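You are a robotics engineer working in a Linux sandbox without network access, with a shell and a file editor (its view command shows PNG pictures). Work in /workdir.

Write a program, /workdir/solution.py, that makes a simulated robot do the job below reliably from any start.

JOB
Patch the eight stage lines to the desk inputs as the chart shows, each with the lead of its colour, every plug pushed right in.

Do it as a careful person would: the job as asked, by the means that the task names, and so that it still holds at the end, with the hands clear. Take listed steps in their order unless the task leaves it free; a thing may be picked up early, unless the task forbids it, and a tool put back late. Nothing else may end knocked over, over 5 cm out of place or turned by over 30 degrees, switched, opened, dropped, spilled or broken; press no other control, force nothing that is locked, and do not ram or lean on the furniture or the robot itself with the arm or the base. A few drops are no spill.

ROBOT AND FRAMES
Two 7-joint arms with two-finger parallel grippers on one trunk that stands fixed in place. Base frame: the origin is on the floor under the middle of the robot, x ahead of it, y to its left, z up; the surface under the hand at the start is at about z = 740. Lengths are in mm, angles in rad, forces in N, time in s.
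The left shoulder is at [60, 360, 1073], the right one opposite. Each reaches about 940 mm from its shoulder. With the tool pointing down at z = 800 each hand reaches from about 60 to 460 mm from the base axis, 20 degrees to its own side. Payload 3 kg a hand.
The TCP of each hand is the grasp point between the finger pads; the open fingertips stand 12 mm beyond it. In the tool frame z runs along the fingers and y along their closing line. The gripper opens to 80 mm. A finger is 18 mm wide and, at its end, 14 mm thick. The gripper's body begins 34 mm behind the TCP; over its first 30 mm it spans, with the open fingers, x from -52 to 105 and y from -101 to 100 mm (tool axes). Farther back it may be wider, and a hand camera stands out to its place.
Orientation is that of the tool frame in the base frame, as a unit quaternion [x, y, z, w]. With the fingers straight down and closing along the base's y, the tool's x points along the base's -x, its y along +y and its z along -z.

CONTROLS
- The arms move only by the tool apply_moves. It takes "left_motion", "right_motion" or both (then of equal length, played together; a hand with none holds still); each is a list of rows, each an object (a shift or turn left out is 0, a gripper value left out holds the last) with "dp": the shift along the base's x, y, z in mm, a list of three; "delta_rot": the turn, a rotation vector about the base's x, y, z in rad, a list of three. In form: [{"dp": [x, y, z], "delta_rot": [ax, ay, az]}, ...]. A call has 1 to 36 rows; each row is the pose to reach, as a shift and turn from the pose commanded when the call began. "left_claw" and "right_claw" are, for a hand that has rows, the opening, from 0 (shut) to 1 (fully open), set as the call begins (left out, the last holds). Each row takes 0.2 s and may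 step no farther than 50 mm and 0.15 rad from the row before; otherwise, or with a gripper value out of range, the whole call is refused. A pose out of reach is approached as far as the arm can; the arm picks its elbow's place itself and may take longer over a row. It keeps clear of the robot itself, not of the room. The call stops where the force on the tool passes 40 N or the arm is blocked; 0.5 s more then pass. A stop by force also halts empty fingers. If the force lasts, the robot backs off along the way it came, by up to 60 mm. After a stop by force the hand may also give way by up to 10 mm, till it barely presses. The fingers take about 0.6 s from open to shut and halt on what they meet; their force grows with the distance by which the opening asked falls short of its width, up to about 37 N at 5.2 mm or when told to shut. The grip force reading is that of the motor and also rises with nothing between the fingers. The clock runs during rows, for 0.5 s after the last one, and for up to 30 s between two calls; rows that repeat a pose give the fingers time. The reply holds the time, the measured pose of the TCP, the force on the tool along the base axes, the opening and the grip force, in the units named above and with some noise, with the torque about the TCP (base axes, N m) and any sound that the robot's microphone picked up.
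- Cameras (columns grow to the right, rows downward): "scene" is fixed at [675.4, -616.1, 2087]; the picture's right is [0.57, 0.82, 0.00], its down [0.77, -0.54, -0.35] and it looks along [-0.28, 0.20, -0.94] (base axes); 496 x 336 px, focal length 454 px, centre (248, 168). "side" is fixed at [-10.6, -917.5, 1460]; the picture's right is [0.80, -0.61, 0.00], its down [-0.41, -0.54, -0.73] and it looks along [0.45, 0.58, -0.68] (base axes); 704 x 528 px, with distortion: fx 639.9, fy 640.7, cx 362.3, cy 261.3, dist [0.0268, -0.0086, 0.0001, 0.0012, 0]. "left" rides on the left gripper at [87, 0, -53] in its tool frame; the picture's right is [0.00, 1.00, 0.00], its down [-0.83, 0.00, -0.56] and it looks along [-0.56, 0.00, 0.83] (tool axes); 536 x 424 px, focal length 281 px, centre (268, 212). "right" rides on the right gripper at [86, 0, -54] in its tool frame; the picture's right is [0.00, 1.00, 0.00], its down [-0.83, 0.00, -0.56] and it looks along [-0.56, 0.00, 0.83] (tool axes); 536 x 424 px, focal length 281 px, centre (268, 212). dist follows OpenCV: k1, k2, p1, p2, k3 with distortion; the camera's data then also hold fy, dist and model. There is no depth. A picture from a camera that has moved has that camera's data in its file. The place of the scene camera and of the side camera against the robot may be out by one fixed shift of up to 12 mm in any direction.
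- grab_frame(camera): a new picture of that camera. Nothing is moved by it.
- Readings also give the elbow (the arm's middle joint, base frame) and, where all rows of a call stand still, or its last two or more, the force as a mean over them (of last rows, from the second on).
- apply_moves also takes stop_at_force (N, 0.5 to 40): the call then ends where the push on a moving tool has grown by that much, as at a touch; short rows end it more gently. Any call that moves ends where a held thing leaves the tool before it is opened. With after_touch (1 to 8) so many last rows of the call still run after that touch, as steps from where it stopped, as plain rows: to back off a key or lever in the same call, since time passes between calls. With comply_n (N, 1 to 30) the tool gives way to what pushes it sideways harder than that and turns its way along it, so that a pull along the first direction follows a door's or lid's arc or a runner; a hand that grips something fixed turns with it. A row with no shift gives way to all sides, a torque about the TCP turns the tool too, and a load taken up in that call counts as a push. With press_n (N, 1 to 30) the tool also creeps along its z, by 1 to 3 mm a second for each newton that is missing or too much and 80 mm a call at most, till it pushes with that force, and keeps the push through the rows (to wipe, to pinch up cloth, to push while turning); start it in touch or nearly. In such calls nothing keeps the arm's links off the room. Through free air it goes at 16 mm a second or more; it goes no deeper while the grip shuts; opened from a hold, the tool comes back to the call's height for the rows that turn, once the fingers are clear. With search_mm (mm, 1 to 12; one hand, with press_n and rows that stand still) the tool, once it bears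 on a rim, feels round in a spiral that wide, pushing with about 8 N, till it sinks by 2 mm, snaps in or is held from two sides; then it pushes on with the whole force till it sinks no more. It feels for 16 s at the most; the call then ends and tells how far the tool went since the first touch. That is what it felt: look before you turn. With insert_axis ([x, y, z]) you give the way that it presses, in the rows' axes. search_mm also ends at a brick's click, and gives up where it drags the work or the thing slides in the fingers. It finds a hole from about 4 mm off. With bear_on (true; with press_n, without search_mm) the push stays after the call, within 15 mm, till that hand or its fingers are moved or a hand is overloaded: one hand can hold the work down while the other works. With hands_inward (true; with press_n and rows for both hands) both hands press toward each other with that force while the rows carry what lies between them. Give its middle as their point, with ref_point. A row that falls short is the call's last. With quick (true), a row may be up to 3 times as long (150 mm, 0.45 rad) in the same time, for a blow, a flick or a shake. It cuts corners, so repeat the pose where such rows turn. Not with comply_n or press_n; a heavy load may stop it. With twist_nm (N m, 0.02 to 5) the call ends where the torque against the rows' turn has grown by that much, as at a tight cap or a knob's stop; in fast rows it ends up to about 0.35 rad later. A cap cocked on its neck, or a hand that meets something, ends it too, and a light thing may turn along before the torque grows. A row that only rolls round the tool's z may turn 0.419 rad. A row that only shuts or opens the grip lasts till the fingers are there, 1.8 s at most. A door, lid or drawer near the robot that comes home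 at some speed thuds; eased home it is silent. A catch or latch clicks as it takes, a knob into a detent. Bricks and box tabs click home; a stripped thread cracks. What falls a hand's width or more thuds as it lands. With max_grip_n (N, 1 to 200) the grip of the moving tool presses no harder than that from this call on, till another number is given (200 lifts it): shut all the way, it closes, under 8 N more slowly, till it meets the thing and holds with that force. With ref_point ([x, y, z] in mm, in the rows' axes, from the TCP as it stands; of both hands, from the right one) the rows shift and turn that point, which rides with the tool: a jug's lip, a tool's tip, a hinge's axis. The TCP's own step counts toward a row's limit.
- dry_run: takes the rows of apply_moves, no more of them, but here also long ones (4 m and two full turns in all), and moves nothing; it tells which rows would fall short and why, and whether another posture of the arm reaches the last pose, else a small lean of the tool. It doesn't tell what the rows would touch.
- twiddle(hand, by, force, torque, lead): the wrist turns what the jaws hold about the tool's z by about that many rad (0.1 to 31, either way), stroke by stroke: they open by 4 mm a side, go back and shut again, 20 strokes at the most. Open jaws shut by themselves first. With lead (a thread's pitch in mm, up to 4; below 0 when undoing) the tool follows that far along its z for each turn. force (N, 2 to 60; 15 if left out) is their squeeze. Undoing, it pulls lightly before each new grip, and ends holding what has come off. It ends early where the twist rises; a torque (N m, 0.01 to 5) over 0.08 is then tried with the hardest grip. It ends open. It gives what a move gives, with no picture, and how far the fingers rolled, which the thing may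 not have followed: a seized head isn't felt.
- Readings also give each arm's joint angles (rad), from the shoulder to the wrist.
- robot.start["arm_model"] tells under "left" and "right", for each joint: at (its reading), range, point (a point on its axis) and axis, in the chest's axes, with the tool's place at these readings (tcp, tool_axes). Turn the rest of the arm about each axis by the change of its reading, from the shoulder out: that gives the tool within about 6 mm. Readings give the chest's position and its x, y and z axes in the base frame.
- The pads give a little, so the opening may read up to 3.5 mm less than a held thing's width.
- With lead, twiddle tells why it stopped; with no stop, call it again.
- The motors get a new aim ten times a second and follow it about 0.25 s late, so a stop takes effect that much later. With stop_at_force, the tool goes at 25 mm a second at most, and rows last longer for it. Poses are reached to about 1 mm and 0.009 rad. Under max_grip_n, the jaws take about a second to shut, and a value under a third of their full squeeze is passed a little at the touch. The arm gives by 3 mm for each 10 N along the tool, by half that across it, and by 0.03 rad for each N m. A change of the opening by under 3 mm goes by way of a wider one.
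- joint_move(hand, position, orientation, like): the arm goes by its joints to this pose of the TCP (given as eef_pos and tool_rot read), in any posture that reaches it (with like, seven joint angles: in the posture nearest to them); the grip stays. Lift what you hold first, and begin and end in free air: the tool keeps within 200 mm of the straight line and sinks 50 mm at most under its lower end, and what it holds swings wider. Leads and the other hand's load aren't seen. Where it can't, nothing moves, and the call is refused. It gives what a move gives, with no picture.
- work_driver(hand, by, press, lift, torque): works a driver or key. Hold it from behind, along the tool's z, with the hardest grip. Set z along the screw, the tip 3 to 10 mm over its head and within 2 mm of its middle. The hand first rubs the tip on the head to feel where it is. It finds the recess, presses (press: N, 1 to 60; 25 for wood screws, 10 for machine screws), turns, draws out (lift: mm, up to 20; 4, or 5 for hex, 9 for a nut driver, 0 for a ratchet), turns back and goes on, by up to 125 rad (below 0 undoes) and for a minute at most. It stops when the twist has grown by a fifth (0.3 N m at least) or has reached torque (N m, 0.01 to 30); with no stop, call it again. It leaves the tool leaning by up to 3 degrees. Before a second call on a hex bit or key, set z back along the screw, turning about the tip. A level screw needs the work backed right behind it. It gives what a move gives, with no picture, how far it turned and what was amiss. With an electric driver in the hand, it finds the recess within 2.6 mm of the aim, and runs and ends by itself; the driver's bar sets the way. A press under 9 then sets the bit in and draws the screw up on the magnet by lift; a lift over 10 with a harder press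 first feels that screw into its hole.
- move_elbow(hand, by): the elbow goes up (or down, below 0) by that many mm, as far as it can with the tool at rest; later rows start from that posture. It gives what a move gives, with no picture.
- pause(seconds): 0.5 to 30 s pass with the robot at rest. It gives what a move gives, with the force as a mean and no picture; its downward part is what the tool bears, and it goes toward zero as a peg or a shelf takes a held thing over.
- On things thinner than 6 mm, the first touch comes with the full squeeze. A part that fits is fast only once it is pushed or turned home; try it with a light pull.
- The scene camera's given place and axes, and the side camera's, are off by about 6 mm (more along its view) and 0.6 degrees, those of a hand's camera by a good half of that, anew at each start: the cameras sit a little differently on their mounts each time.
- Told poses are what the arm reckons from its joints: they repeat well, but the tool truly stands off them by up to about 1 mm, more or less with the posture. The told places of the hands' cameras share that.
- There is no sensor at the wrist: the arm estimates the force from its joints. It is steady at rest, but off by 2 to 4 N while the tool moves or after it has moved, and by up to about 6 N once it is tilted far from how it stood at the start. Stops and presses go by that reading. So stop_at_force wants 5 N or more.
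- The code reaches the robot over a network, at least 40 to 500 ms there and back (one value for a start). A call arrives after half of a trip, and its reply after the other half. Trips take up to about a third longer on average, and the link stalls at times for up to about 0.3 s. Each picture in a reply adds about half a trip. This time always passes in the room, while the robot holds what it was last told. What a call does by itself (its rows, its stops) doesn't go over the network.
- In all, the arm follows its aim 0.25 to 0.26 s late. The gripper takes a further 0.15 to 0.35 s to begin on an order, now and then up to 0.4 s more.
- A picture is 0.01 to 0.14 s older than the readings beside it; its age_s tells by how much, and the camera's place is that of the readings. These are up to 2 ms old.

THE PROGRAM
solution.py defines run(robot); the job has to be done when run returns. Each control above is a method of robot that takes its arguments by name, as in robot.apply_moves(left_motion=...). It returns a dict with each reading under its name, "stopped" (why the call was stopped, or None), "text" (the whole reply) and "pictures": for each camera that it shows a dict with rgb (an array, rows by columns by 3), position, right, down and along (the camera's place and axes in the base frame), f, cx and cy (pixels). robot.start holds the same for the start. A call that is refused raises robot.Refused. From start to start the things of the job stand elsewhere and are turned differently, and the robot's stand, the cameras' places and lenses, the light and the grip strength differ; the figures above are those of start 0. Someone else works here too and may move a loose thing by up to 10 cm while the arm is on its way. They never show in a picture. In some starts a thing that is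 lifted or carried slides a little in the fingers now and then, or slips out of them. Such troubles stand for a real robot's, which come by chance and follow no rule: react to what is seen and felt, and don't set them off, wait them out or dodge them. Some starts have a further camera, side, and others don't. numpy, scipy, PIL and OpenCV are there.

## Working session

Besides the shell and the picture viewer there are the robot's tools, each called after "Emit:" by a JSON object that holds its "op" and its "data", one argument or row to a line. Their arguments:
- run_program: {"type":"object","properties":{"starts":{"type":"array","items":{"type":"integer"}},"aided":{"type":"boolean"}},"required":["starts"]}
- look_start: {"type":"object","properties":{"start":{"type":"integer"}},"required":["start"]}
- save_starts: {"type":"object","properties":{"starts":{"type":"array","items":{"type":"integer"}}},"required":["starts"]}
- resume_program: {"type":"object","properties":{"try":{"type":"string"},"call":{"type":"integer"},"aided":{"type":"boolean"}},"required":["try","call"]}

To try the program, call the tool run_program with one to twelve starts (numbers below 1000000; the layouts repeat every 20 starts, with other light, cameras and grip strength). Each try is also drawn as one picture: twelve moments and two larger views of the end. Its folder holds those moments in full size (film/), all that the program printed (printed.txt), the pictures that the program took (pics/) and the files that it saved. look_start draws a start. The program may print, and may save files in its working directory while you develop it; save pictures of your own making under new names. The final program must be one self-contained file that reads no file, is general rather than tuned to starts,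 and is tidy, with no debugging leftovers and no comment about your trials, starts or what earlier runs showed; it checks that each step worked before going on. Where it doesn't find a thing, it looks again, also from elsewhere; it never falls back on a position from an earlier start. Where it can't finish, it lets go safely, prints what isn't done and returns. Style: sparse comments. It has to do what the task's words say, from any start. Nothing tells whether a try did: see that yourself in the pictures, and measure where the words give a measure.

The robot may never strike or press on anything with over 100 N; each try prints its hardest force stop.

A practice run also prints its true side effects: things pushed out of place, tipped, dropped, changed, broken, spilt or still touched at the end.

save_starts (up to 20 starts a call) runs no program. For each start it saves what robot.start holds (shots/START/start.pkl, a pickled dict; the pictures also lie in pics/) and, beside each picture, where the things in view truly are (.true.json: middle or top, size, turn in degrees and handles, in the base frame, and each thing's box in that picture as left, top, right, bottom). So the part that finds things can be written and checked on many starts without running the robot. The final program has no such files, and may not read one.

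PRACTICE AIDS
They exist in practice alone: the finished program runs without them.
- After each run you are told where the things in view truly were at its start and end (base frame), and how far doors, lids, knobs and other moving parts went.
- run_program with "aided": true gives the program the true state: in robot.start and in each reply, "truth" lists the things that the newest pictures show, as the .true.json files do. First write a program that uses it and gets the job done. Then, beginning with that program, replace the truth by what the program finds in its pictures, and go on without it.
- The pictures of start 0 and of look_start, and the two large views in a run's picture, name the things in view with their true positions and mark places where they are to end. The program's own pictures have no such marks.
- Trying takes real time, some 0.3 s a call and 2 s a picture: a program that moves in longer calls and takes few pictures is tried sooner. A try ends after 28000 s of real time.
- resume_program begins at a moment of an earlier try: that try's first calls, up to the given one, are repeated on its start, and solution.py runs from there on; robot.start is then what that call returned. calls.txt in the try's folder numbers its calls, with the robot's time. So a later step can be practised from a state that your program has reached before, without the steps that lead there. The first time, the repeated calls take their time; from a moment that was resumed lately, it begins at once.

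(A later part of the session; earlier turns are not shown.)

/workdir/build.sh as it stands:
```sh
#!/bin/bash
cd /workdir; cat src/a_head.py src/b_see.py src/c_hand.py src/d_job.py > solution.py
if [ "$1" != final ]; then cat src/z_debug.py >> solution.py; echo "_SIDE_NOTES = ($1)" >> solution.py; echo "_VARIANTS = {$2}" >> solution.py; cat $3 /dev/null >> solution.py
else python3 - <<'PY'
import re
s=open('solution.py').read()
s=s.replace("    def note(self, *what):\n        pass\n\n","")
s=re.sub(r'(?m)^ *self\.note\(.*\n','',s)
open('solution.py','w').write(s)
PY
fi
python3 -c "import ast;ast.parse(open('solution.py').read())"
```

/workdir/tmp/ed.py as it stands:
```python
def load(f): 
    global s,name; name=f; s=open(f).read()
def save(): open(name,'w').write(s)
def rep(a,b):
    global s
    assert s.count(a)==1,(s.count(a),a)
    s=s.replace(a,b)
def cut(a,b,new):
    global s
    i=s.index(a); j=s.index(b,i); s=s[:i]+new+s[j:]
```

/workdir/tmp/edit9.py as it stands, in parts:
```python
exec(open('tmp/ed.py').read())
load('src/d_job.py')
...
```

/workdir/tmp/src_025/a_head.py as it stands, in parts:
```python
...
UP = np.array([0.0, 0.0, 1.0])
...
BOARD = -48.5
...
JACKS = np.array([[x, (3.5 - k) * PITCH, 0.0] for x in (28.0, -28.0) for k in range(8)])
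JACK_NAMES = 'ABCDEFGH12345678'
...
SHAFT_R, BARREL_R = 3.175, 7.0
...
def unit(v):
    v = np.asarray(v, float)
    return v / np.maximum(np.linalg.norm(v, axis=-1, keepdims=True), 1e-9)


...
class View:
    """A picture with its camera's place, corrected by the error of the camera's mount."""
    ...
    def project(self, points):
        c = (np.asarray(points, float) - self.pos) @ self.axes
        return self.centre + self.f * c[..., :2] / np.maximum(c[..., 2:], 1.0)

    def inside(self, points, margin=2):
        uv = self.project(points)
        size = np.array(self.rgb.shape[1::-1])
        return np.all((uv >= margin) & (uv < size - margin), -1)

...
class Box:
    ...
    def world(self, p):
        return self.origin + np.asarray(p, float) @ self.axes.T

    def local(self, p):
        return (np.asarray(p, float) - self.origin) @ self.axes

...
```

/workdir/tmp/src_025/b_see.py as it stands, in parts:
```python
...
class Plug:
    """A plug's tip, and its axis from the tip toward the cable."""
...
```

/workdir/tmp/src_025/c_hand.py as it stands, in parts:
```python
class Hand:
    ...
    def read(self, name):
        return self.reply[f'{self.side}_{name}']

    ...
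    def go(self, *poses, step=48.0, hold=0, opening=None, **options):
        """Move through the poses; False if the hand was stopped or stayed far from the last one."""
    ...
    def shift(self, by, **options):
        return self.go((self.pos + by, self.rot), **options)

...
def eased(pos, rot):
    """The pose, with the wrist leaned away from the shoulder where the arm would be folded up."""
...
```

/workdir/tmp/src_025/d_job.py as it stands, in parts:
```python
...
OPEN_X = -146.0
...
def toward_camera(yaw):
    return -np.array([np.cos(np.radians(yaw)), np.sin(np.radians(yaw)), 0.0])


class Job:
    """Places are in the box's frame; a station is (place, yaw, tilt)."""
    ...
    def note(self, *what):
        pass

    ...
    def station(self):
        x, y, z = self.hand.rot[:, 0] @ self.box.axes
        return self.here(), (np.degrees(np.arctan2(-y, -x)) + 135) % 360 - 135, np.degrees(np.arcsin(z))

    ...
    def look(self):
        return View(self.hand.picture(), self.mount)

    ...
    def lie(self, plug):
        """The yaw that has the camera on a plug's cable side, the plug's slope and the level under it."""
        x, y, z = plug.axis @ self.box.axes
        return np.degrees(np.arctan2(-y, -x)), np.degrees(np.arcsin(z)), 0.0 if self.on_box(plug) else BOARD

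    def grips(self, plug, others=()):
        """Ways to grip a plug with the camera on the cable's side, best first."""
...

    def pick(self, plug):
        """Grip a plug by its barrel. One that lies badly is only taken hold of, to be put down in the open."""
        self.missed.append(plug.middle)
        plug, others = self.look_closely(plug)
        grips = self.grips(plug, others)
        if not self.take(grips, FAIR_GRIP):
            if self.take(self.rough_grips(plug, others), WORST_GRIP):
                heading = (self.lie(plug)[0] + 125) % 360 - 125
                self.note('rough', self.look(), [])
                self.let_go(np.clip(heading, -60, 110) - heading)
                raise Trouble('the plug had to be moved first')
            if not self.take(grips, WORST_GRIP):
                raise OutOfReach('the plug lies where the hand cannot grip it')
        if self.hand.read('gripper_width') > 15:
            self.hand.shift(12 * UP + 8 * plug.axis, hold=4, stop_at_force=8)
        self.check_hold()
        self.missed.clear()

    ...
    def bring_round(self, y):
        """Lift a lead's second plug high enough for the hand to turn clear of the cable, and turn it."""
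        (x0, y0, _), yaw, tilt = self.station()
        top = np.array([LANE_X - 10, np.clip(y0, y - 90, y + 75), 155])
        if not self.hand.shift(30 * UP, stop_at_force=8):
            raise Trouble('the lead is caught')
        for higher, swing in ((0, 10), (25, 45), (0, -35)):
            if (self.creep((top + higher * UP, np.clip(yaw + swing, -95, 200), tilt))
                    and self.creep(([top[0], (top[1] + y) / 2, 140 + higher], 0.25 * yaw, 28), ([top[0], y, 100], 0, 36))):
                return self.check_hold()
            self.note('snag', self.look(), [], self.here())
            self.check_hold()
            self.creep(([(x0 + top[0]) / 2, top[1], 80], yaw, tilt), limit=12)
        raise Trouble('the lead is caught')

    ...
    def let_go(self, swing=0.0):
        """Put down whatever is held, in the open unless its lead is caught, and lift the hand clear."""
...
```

```bash
cd /workdir && cat mm.py; cat t24.py; ls runs/025_start58/pics | tail -5; cat runs/025_start58/calls.txt | tail -5
```

```text
import sys,cv2,numpy as np
out,cols,sc=sys.argv[1],int(sys.argv[2]),float(sys.argv[3])
ims=[]
for f in sys.argv[4:]:
    im=cv2.imread(f); im=cv2.resize(im,None,fx=sc,fy=sc,interpolation=cv2.INTER_AREA)
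    cv2.putText(im,f.split('/')[-1][:-4],(4,13),0,0.45,(0,255,255),1); ims.append(im)
h=max(i.shape[0] for i in ims); w=max(i.shape[1] for i in ims)
ims=[cv2.copyMakeBorder(i,0,h-i.shape[0],0,w-i.shape[1],0) for i in ims]
while len(ims)%cols: ims.append(ims[0]*0)
cv2.imwrite(out,np.vstack([np.hstack(ims[i:i+cols]) for i in range(0,len(ims),cols)]))
import sys,pickle,glob,cv2,numpy as np
exec(open('src/a_head.py').read())
ims=[]
for f,j in zip(sys.argv[1::2],sys.argv[2::2]):
    f=glob.glob('runs/'+f+'*.pkl')[0]
    o=pickle.load(open(f,'rb')); p=o['pictures']['right']; pos,rot=o['pose']
    q=dict(p)
    if 'held' in f:
        for n in ('right','down','along'): q[n]=rot@p[n]
        q['position']=pos+rot@p['position']
    v=View(q,o['mount']); b=Box(*o['box'])
    c=v.project(b.world(JACKS[JACK_NAMES.index(j)]))
    k=2.2
    im=cv2.resize(v.rgb[:,:,::-1],None,fx=k,fy=k,interpolation=cv2.INTER_CUBIC)
    im=np.clip(255*(im/255.)**0.65,0,255).astype(np.uint8)
    for n in range(16):
        u=(v.project(b.world(JACKS[n]))+.5)*k
        cv2.putText(im,JACK_NAMES[n],tuple(map(int,u-[5,-5])),0,0.45,(255,255,0),1)
    x,y=((c+.5)*k).astype(int); im=cv2.copyMakeBorder(im,400,400,400,400,0)[y+400-170:y+400+210,x+400-190:x+400+190].copy()
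    cv2.putText(im,f[9:-4]+' '+j,(4,14),0,0.5,(0,255,255),1)
    ims.append(im)
while len(ims)%4: ims.append(ims[0]*0)
cv2.imwrite('tmp/o.png',np.vstack([np.hstack(ims[i:i+4]) for i in range(0,len(ims),4)]))
596_right.png
599_right.json
599_right.png
600_right.json
600_right.png
539 1333.7 s grab_frame
540 1340.5 s apply_moves
541 1340.6 s grab_frame
542 1340.9 s grab_frame
543 1345.2 s apply_moves
```

```bash
cd /workdir && cat > t30.py <<'EOF'
import sys,pickle,glob,cv2,numpy as np
exec(open('src/a_head.py').read())
run=sys.argv[1]; ims=[]
for s in sys.argv[2:]:
    f=sorted(glob.glob(f'runs/{run}_start{s}/n*_end.pkl'))[-1]
    o=pickle.load(open(f,'rb')); b=Box(*o['box'])
    fs=sorted(glob.glob(f'runs/{run}_start{s}/n*_inspect.pkl'))
    best=None
    for g in fs[-6:]+[f]:
        q=pickle.load(open(g,'rb')); v=View(q['pictures']['right'],q['mount'])
        pts=b.world(np.vstack([JACKS[[5,6,7,11,13,15]],JACKS[[5,6,7,11,13,15]]+[0,0,50]]))
        n=v.inside(pts,5).sum()-2*unit(v.pos-pts.mean(0))[2]
        if best is None or n>=best[0]: best=(n,v,g)
    _,v,g=best; k=2.4
    im=cv2.resize(v.rgb[:,:,::-1],None,fx=k,fy=k,interpolation=cv2.INTER_CUBIC)
    im=np.clip(255*(im/255.)**0.7,0,255).astype(np.uint8)
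    for n in (5,6,7,11,13,15):
        u=(v.project(b.world(JACKS[n]+[0,0,42]))+.5)*k
        cv2.drawMarker(im,tuple(map(int,u)),(255,0,255),0,7,1)
        cv2.putText(im,JACK_NAMES[n],tuple(map(int,u+[8,-4])),0,0.5,(255,255,0),1)
    x,y=((v.project(b.world([0,-50,25]))+.5)*k).astype(int)
    im=cv2.copyMakeBorder(im,600,600,600,600,0)[y+600-230:y+600+230,x+600-300:x+600+300].copy()
    cv2.putText(im,g[5:-4],(4,14),0,0.5,(0,255,255),1); ims.append(im)
while len(ims)%2: ims.append(ims[0]*0)
cv2.imwrite('tmp/o.png',np.vstack([np.hstack(ims[i:i+2]) for i in range(0,len(ims),2)]))
EOF
python3 t30.py 025 58 59 60 61 && cp tmp/o.png tmp/o1.png && python3 t30.py 025 62 63 64 65; for s in 58 59 60 61 62 63 64 65; do echo -n "$s: "; grep -E "^in " runs/025_start$s/log.txt | awk '{printf "%s%s ", $2, ($3=="True"?"":"!")}'; echo; done
```

```text
58: 8 G 7 E 4 F 6 H 5 C 3 D 2 A 1 B 
59: 8 G 7 E 4 F 6 H 5 C 3 D 2 A 1 B 
60: 8 G 7 E 4 F 6 H 5 C 3 D 2 A 1 B 
61: 8 G 7 E 4 F 6 H 5 C 3 D 2 A 1 B 
62: 8 G 7 7 7 E 4 F 6 H 5 C 3 D 2 A 1 B 
63: 8 G 7 E 4 F 6 H 5 C 3 D 2 A 1 B 
64: 8 G 7 E 4 F 6 H 5 C 3 D 2 A 1 B 
65: 8 G 7 E 4 F 6 H 5 C 3 D 2 A 1 B 
```

View /workdir/tmp/o1.png

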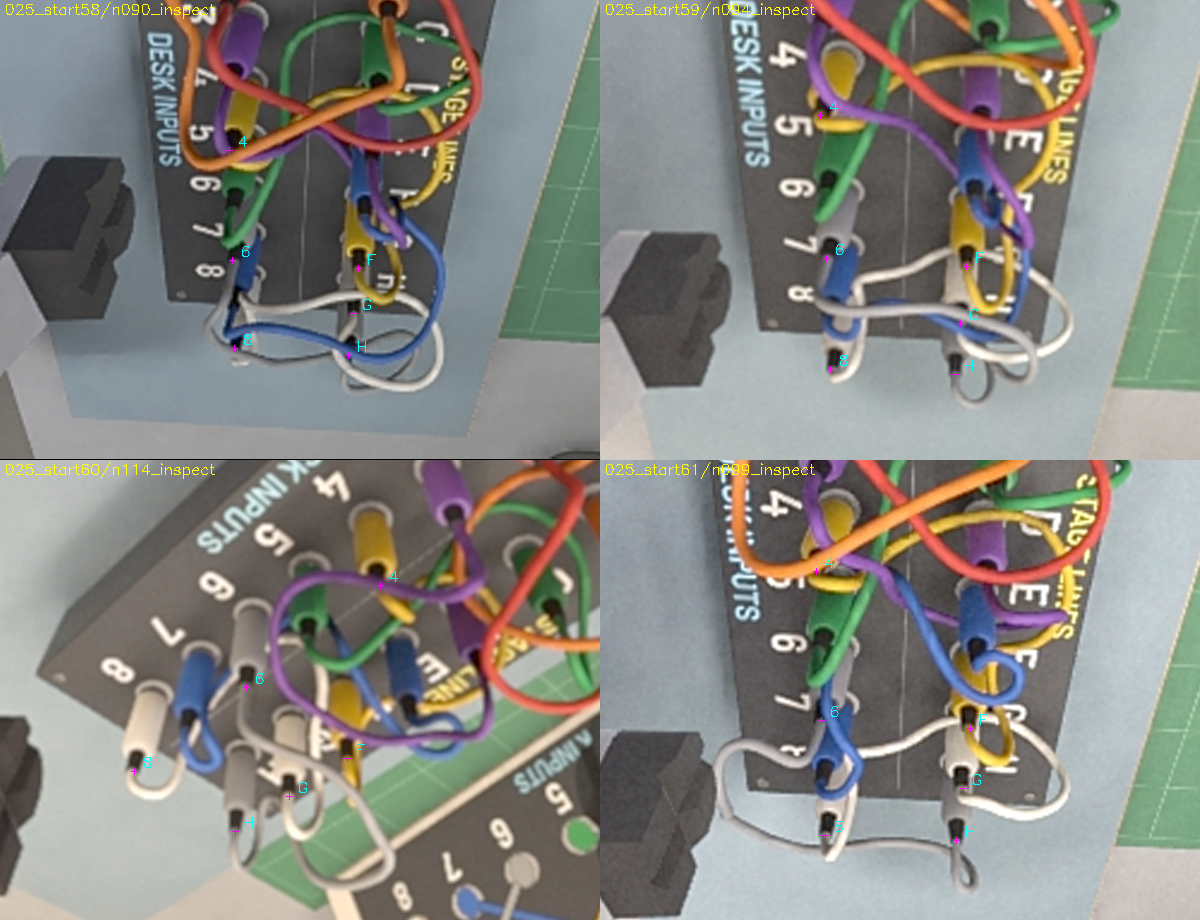

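View /workdir/tmp/o.png

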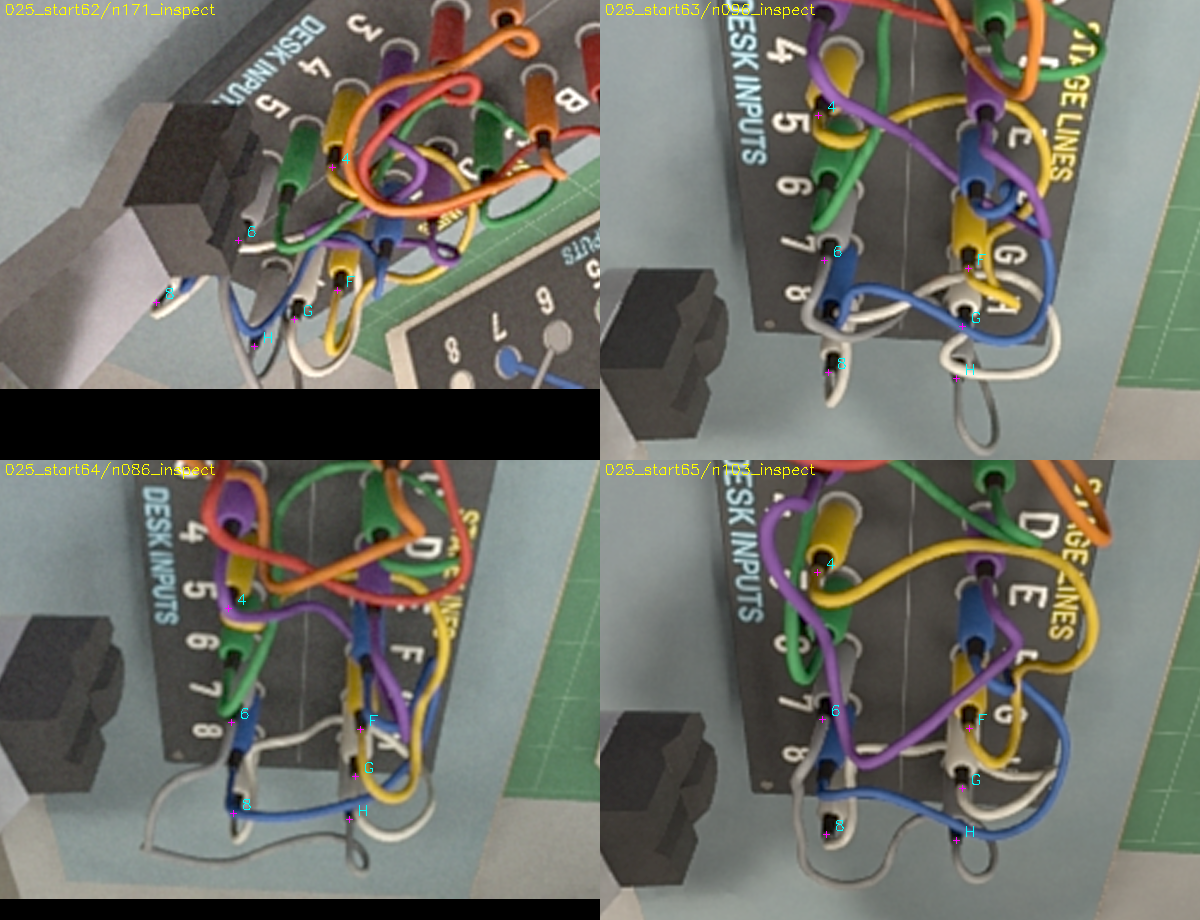

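```bash
cd /workdir && cat sl.sh; grep -n "=====" runs/025_start62/log.txt | head -4; awk 'NR>=84 && NR<=420' runs/025_start62/log.txt | grep -v "^    #" | grep -v "^    box" | cut -c1-210
```

```text
#!/bin/bash
# sl.sh run start from to : short log
sed -n "$3,$4p" runs/$1_start$2/log.txt | sed -E 's/apply_moves t=[0-9.]+ real=[0-9]+ rows=[0-9]+ //; s/\(the readings.*//; s/; the commanded.*//; s/array//g; s/  */ /g; s/stopped in row ([0-9]+) \(right hand\): the force on the tool/stop\1/; s/changed by as much as was asked/F/; s/\[ /[/g' | if [ -z "$Q" ]; then sed -E 's/ q=\[[^]]*\]//'; else cat; fi | cut -c1-${W:-200}
11:===== white
83:===== blue
431:===== yellow
501:===== grey
n009_lead [('blue', array([ 77., 235., -41.]), 'hd', -90, 'sl', 1, 0.61), ('blue', array([116., 234., -41.]), 'hd', -88, 'sl', 1, 0.6)]
n010_side []
n011_pick [('blue', array([ 78., 235., -41.]), 'hd', -90, 'sl', -1, 0.61)]
grip 0.6 [ 78.  241.1 -35.6] [-89.7  -0.7  26. ]
hanging
laid
at wall
upright
n012_held [('blue', '', 'hd', 0, 'sl', -88, 0.64)] [ 1.6 -0.8 67.5] -1.8
entered 4.4
pushed True [ 1.2  0.2 32.7] [-2.3, -2.1, 19.9]
in 7 True
n013_partner [('blue', array([-103.,   81.,  -40.]), 'hd', 127, 'sl', 4, 0.56)]
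n014_side []
n015_pick [('blue', array([-103.,   81.,  -39.]), 'hd', 127, 'sl', 8, 0.55)]
no grip [np.float64(6.0)]
grip 3.8 [-108.6   86.5  -32.4] [126.9   0.   21. ]
n016_rough []
n017_TROUBLE [] the plug had to be moved first
n018_partner [('blue', array([-104.,  -70.,  -41.]), 'hd', -126, 'sl', 0, 0.6)]
n019_side []
n020_pick [('blue', array([-104.,  -69.,  -41.]), 'hd', -126, 'sl', 1, 0.5)]
no grip [np.float64(12.5)]
n021_snag [] [-100.2  -65.2  170.5] [1.5, -1.8, 1.7]
grip 3.6 [-105.9  -71.9  -27.3] [-21.3   0.   52. ]
n022_rough []
n023_TROUBLE [] the plug had to be moved first
n024_partner [('blue', array([-130.,  -67.,  -41.]), 'hd', -160, 'sl', -1, 0.6)]
n025_side []
n026_pick [('blue', array([-130.,  -67.,  -41.]), 'hd', -158, 'sl', 0, 0.59)]
grip 5.1 [-124.2  -64.5  -34.5] [186.5  -0.1  46. ]
n027_snag [] [-124.4  -64.4   -4.9]
n028_snag [] [-124.4  -64.4   -4.9]
n029_snag [] [-124.4  -64.4   -4.9]
n030_TROUBLE [] the lead is caught
PULL 7
took 90 13.2
n031_held [('blue', '', 'hd', 0, 'sl', -88, 0.19)] [ 2.2 -0.4 61.5] -2.1
n032_TROUBLE [] the plug does not stand right in the fingers
n033_lead [('blue', array([-128.,  -58.,  -41.]), 'hd', -155, 'sl', 1, 0.62), ('blue', array([-54., -71.,  11.]), 'hd', -141, 'sl', 9, 0.62)]
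n034_side []
n035_pick [('blue', array([-55., -74.,   7.]), 'hd', -153, 'sl', -1, 0.6)]
grip 5.2 [-49.1 -71.5  13. ] [177.3  -1.1  46. ]
hanging
laid
at wall
upright
n036_held [('blue', '', 'hd', 0, 'sl', -88, 0.64)] [ 2.  -0.5 65.9] -2.2
entered 11.1
pushed True [ 1.  -0.9 31. ] [-3.1, -3.8, 16.9]
in 7 True
n037_partner [('blue', array([-155.,   10.,  -41.]), 'hd', 83, 'sl', 2, 0.6)]
n038_side []
n039_pick [('blue', array([-155.,   11.,  -41.]), 'hd', 84, 'sl', -1, 0.58)]
no grip [np.float64(9.6)]
grip 5.8 [-152.9   13.4  -25.8] [-6.2 12.  52. ]
n040_rough []
n041_TROUBLE [] the plug had to be moved first
n042_partner [('blue', array([-149.,    7.,  -40.]), 'hd', 76, 'sl', 4, 0.6)]
n043_side []
n044_pick [('blue', array([-149.,    8.,  -41.]), 'hd', 76, 'sl', 0, 0.59)]
no grip [np.float64(8.7)]
grip 5.8 [-146.9   10.4  -25.8] [-13.6  12.   52. ]
n045_rough []
n046_TROUBLE [] the plug had to be moved first
n047_partner [('blue', array([-148.,    5.,  -41.]), 'hd', 74, 'sl', 2, 0.6)]
n048_side []
n049_pick [('blue', array([-149.,    5.,  -41.]), 'hd', 75, 'sl', -1, 0.57)]
no grip [np.float64(9.4)]
grip 5.8 [-146.     7.7  -25.8] [-15.4  12.   52. ]
n050_rough []
n051_TROUBLE [] the plug had to be moved first
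PULL 7
took 90 13.2
n052_held [('blue', '', 'hd', -180, 'sl', -88, 0.24)] [-1.4 -0.  60.5] 1.6
entered 10.8
pushed False [ 1.   0.2 19.4] [2.3, -4.0, -5.9]
n053_blocked []
n054_held [('blue', '', 'hd', -180, 'sl', -89, 0.21)] [-0.6 -0.1 60.7] 1.0
entered -2.0
n055_held [('blue', '', 'hd', -180, 'sl', -87, -0.07)] [-2.5 -1.3 55.9] 2.7
n056_TROUBLE [] the plug does not stand right in the fingers
n057_lead [('blue', array([-108.,  -13.,  -41.]), 'hd', -49, 'sl', 1, 0.57), ('blue', array([-144.,   -3.,  -41.]), 'hd', 70, 'sl', -2, 0.64)]
n058_side []
n059_pick [('blue', array([-109.,  -14.,  -40.]), 'hd', -48, 'sl', 2, 0.5)]
grip 2.9 [-113.    -8.8  -32.5] [-47.8   1.7  21. ]
hanging
laid
at wall
upright
n060_held [('blue', '', 'hd', 0, 'sl', -89, 0.67)] [ 1.8 -0.8 69.4] -1.0
entered 3.1
pushed True [ 0.8  0.3 32.7] [-5.5, -2.4, 14.1]
in 7 True
n061_partner [('blue', array([-142.,  -18.,  -41.]), 'hd', 58, 'sl', 1, 0.61)]
n062_side []
n063_pick [('blue', array([-142.,  -18.,  -40.]), 'hd', 58, 'sl', 3, 0.58)]
grip 5.4 [-144.5  -22.4  -32. ] [28.3  9.1 46. ]
n064_snag [] [-144.   -22.5   -1. ]
at wall
upright
n065_held [('blue', '', 'hd', 0, 'sl', -86, 0.51)] [ 4.9 -0.2 64.6] -4.4
```

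```bash
cd /workdir && D=runs/025_start62; python3 mm.py tmp/o.png 3 0.8 $D/n016_rough.jpg $D/n027_snag.jpg $D/n031_held.jpg $D/n052_held.jpg $D/n054_held.jpg $D/n055_held.jpg; grep -n "n026_pick\|n032_TROUBLE" $D/log.txt | cut -c1-20; W=150 ./sl.sh 025 62 $(grep -n "n026_pick" $D/log.txt | cut -d: -f1) $(grep -n "n032_TROUBLE" $D/log.txt | cut -d: -f1)
```

```text
176:n026_pick [('blu
207:n032_TROUBLE [] 
n026_pick [('blue', ([-130., -67., -41.]), 'hd', -158, 'sl', 0, 0.59)]
 #150 dry every row is in reach
grip 5.1 [-124.2 -64.5 -34.5] [186.5 -0.1 46. ]
 #151 p=[-123.8 -64.4 -34.2] F=[1.6, -0.8, 0.8] w=45.6
 #152 p=[-123.9 -64.2 -34.8] F=[-0.4, -1.5, 0.4] w=13.2
 #153 p=[-124.4 -64.3 -4.9] F=[1.3, -0.8, 2.4] w=13.2
 #154 p=[-124.4 -64.4 -4.9] F=[-0.1, -0.9, 2.7] w=13.2 right hand out of reach, approached as far as the arm can: row 1 (row 1: joint 4 at its end (1 
n027_snag [] [-124.4 -64.4 -4.9]
 #156 p=[-124.4 -64.4 -4.9] F=[-0.6, -1.1, 3.1] w=13.2 right hand out of reach, approached as far as the arm can: row 1 (row 1: joint 4 at its end (1 
 #157 p=[-124.4 -64.4 -4.9] F=[-1.1, -1.1, 3.1] w=13.2 right hand out of reach, approached as far as the arm can: row 1 (row 1: joint 4 at its end (1 
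n028_snag [] [-124.4 -64.4 -4.9]
 #159 p=[-124.4 -64.4 -4.9] F=[-2.0, -0.9, 2.6] w=13.2 right hand out of reach, approached as far as the arm can: row 1 (row 1: joint 4 at its end (1 
 #160 p=[-124.4 -64.4 -4.9] F=[-1.1, -0.8, 2.5] w=13.2 right hand out of reach, approached as far as the arm can: row 1 (row 1: joint 4 at its end (1 
n029_snag [] [-124.4 -64.4 -4.9]
 #162 p=[-124.4 -64.4 -4.9] F=[-0.6, -1.0, 2.6] w=13.2 right hand out of reach, approached as far as the arm can: row 1 (row 1: joint 4 at its end (1 
n030_TROUBLE [] the lead is caught
 #164 p=[-124.5 -64.3 7.2] F=[-0.6, -0.3, 1.4] w=13.2
 #165 p=[-145.9 -64.6 7.3] F=[-0.6, -1.4, 0.6] w=13.2
 #166 p=[-145.5 -64.5 -21.8] F=[0.5, -0.6, 0.8] w=13.2
 #167 p=[-145.6 -64.4 -21.7] F=[0.3, -1.2, 0.6] w=27.0
 #168 p=[-146.1 -64.6 169.9] F=[1.1, -2.1, 3.1] w=27.0
PULL 7
 #169 p=[-27.7 -85.4 169.7] F=[1.0, -2.5, 1.4] w=27.0
 #170 p=[-27.8 -85.2 80. ] F=[1.5, -2.7, 0.1] w=26.7
 #171 p=[-28.2 -85.2 30. ] F=[-0.4, -3.1, 2.9] w=26.7
 #172 p=[-27.7 -84.8 30.7] F=[3.0, -0.7, 2.8] w=13.2
took 90 13.2
 #173 p=[-28.4 -85.2 82.5] F=[-0.3, -2.3, 0.5] w=13.8 heard: pop
 #174 p=[-28.6 -85.9 108.7] F=[1.2, -3.7, -3.0] w=13.8 stop1 F
 #175 p=[-27.7 -84.6 83.1] F=[1.9, -1.3, 1.7] w=13.8
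n031_held [('blue', '', 'hd', 0, 'sl', -88, 0.19)] [2.2 -0.4 61.5] -2.1
n032_TROUBLE [] the plug does not stand right in the fingers
```

View /workdir/tmp/o.png

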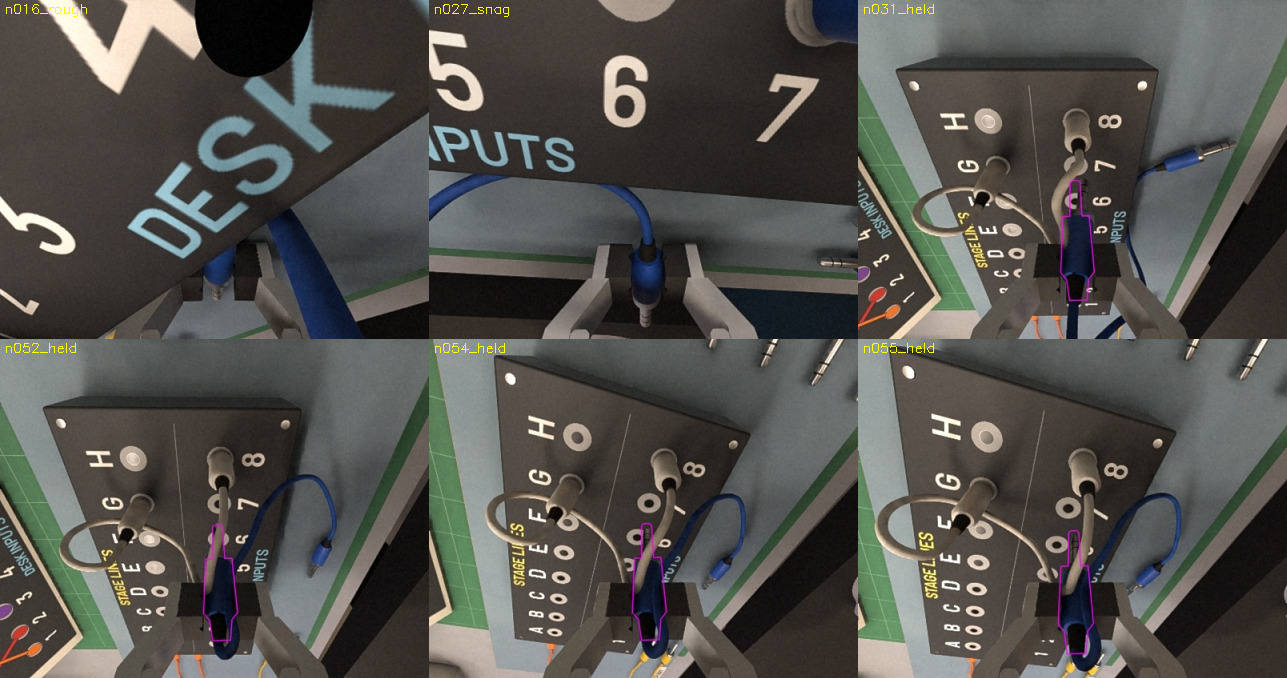

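```bash
cd /workdir && D=runs/025_start62; grep -E "#15[1-7] " $D/log.txt | cut -c1-520; for s in 58 59 60 61 62 63 64 65; do echo -n "$s: "; grep -c "out of reach" runs/025_start$s/log.txt; done; grep -h "^grip" runs/025_start*/log.txt | awk '{print $2}' | sort -n | awk '{a[int($1)]++} END{for(k in a) print k, a[k]}' | sort -n
```

```text
    #151 apply_moves t=420.9 real=808 rows=5 p=[-123.8  -64.4  -34.2] F=[1.6, -0.8, 0.8] w=45.6 q=[-0.1, 0.2, 0.1, 3.0, 0.3, -0.1, -3.6]
    #152 apply_moves t=424.4 real=818 rows=1 p=[-123.9  -64.2  -34.8] F=[-0.4, -1.5, 0.4] w=13.2 q=[-0.1, 0.2, 0.1, 3.0, 0.3, -0.1, -3.6]
    #153 apply_moves t=428.9 real=830 rows=1 p=[-124.4  -64.3   -4.9] F=[1.3, -0.8, 2.4] w=13.2 q=[-0.7, 0.1, 0.4, 3.0, -0.8, 0.1, -2.8]
    #154 apply_moves t=430.1 real=834 rows=4 p=[-124.4  -64.4   -4.9] F=[-0.1, -0.9, 2.7] w=13.2 q=[-0.7, 0.1, 0.4, 3.0, -0.8, 0.1, -2.8] right hand out of reach, approached as far as the arm can: row 1 (row 1: joint 4 at its end (1 is at the shoulder); short by 40.0 mm and 0.122 rad)
    #156 apply_moves t=431.8 real=840 rows=2 p=[-124.4  -64.4   -4.9] F=[-0.6, -1.1, 3.1] w=13.2 q=[-0.7, 0.1, 0.4, 3.0, -0.8, 0.1, -2.8] right hand out of reach, approached as far as the arm can: row 1 (row 1: joint 4 at its end (1 is at the shoulder); short by 43.0 mm and 0.105 rad)
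    #157 apply_moves t=432.9 real=843 rows=4 p=[-124.4  -64.4   -4.9] F=[-1.1, -1.1, 3.1] w=13.2 q=[-0.7, 0.1, 0.4, 3.0, -0.8, 0.1, -2.8] right hand out of reach, approached as far as the arm can: row 1 (row 1: joint 4 at its end (1 is at the shoulder); short by 46.0 mm and 0.122 rad)
58: 0
59: 0
60: 0
61: 0
62: 7
63: 0
64: 0
65: 0
0 112
1 13
2 3
3 4
4 1
5 6
```

```bash
cd /workdir && cat tmp/ed.py && cat > tmp/e30.py <<'EOF'
exec(open('tmp/ed.py').read())
load('src/d_job.py')
rep("""                heading = (self.lie(plug)[0] + 125) % 360 - 125
                self.note('rough', self.look(), [])
                self.let_go(np.clip(heading, -60, 110) - heading)
""","""                self.note('rough', self.look(), [])
                self.let_go(self.handy_turn(plug))
""")
rep("""    def pick(self, plug):
""","""    def handy_turn(self, plug):
        \"\"\"By how much to turn a plug that is put down in the open, so that it is easy to grip there.\"\"\"
        def effort(goal):
            axis = self.box.axes @ toward_camera(goal)
            return self.grips(Plug(spot - 50 * axis, axis))[0].cost + abs(goal - heading) / 30

        heading = (self.lie(plug)[0] + 125) % 360 - 125
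        spot = self.box.world([OPEN_X, self.box.local(plug.middle)[1], BOARD + BARREL_R])
        return min((np.clip(heading, -60, 110), -30, 0, 30, 60), key=effort) - heading

    def pick(self, plug):
""")
rep("""        if not self.hand.shift(30 * UP, stop_at_force=8):
""","""        if not self.hand.go(eased(self.hand.pos + 30 * UP, self.hand.rot), stop_at_force=8):
""")
save()
EOF
python3 tmp/e30.py && ./build.sh "" "" && cat > t31.py <<'EOF'
import pickle,glob,time,numpy as np
src=''.join(open(f'src/{n}.py').read() for n in ('a_head','b_see','c_hand','d_job')); exec(src)
np.set_printoptions(precision=1,suppress=True)
def job_for(f):
    o=pickle.load(open(glob.glob('runs/'+f+'*.pkl')[0],'rb')); j=Job.__new__(Job); j.box=j.desk=Box(*o['box']); j.seated=o['seated']
    return j,[Plug(*p) for p in o['plugs']]
for f in ('025_start62/n015','025_start62/n020','025_start62/n039','025_start62/n044','025_start64/n015'):
    j,ps=job_for(f); t=time.time(); p=ps[0]
    print(f,j.box.origin,j.box.local(p.middle),round(j.lie(p)[0]),'turn',round(j.handy_turn(p)),round(time.time()-t,1))
j,_=job_for('025_start62/n015')
for y in (-100,-40,20,80,140):
    row=[]
    for h in (-90,-60,-30,0,30,60,90,120,150,180):
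        a=j.box.axes@toward_camera(h); row.append(j.grips(Plug(j.box.world([OPEN_X,y,BOARD+7])-50*a,a))[0].cost)
    print(y,np.array(row))
EOF
python3 t31.py
```

```text
def load(f): 
    global s,name; name=f; s=open(f).read()
def save(): open(name,'w').write(s)
def rep(a,b):
    global s
    assert s.count(a)==1,(s.count(a),a)
    s=s.replace(a,b)
def cut(a,b,new):
    global s
    i=s.index(a); j=s.index(b,i); s=s[:i]+new+s[j:]
025_start62/n015 [ 461.1 -320.6  797.7] [-103.1   80.8  -38.5] 127 turn -17 0.6
025_start62/n020 [ 461.1 -320.6  797.7] [-104.1  -69.5  -40.8] -126 turn -124 0.6
025_start62/n039 [ 461.1 -320.6  797.7] [-155.    10.6  -41.2] 84 turn -54 0.6
025_start62/n044 [ 461.1 -320.6  797.7] [-149.4    7.9  -41.2] 76 turn -46 0.6
025_start64/n015 [ 509.1 -169.7  796.7] [-101.2   67.8  -38.3] 127 turn -17 0.5
-100 [7.5 8.  4.6 3.1 3.8 5.4 7.  6.4 6.1 7.3]
-40 [8.5 9.1 6.  4.3 5.4 9.1 8.5 7.9 7.5 6.6]
20 [7.  7.6 4.9 3.1 4.1 8.1 7.5 6.9 6.4 5.4]
80 [3.1 3.8 1.5 0.6 1.7 4.5 4.2 3.5 3.  1.8]
140 [1.7 0.  0.  0.  1.1 1.9 1.9 0.6 0.3 1.2]
```

```bash
cd /workdir && cat > tmp/e31.py <<'EOF'
exec(open('tmp/ed.py').read())
load('src/d_job.py')
cut("        def effort(goal):","    def pick(self, plug):","""        def effort(swing):
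            axis = self.box.axes @ toward_camera(heading + swing)
            awkward = max(abs((heading + swing + 155) % 360 - 180) - 85, 0)
            return self.grips(Plug(spot - 50 * axis, axis))[0].cost + abs(swing) / 30 + awkward / 10

        heading, yaw = self.lie(plug)[0], self.station()[1]
        spot = self.box.world([OPEN_X, self.box.local(plug.middle)[1], BOARD + BARREL_R])
        return min((swing for swing in range(-125, 126, 25) if -95 <= yaw + swing <= 190), key=effort)

""")
save()
EOF
python3 tmp/e31.py && ./build.sh "" "" && python3 - <<'EOF'
s=open('/workdir/t31.py').read()
s=s.replace("for f in ('025_start62/n015','025_start62/n020','025_start62/n039','025_start62/n044','025_start64/n015'):","for f,yw in (('025_start62/n015',127),('025_start62/n020',-21),('025_start62/n039',-6),('025_start62/n044',-14),('025_start64/n015',127)):")
s=s.replace("p=ps[0]\n","p=ps[0]; j.station=lambda:(0,yw,0)\n").replace("j,_=job_for('025_start62/n015')","j,_=job_for('025_start64/n015')")
open('/workdir/t31.py','w').write(s)
EOF
python3 t31.py
```

```text
025_start62/n015 [ 461.1 -320.6  797.7] [-103.1   80.8  -38.5] 127 turn -25 1.0
025_start62/n020 [ 461.1 -320.6  797.7] [-104.1  -69.5  -40.8] -126 turn 125 1.0
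025_start62/n039 [ 461.1 -320.6  797.7] [-155.    10.6  -41.2] 84 turn -75 1.1
025_start62/n044 [ 461.1 -320.6  797.7] [-149.4    7.9  -41.2] 76 turn -75 1.0
025_start64/n015 [ 509.1 -169.7  796.7] [-101.2   67.8  -38.3] 127 turn -25 0.8
-100 [1.9 1.9 1.7 0.  0.  1.9 1.9 1.9 0.6 1.4]
-40 [1.9 1.9 1.7 0.  1.1 1.9 1.9 1.9 0.6 1.2]
20 [1.9 1.9 1.7 0.  1.1 1.9 1.9 1.9 0.6 1.2]
80 [1.9 1.9 0.  0.  1.1 1.9 1.9 1.9 0.6 1.2]
140 [1.7 0.  0.  0.  1.1 1.9 1.9 0.6 0.3 1.2]
```

```bash
cd /workdir && ./build.sh final && python3 tmp/lint.py | grep -v "undefined top"; ./build.sh "" "" && cp -r src tmp/src_026
```

```text
unused top ['run']
[815, 1315]
```

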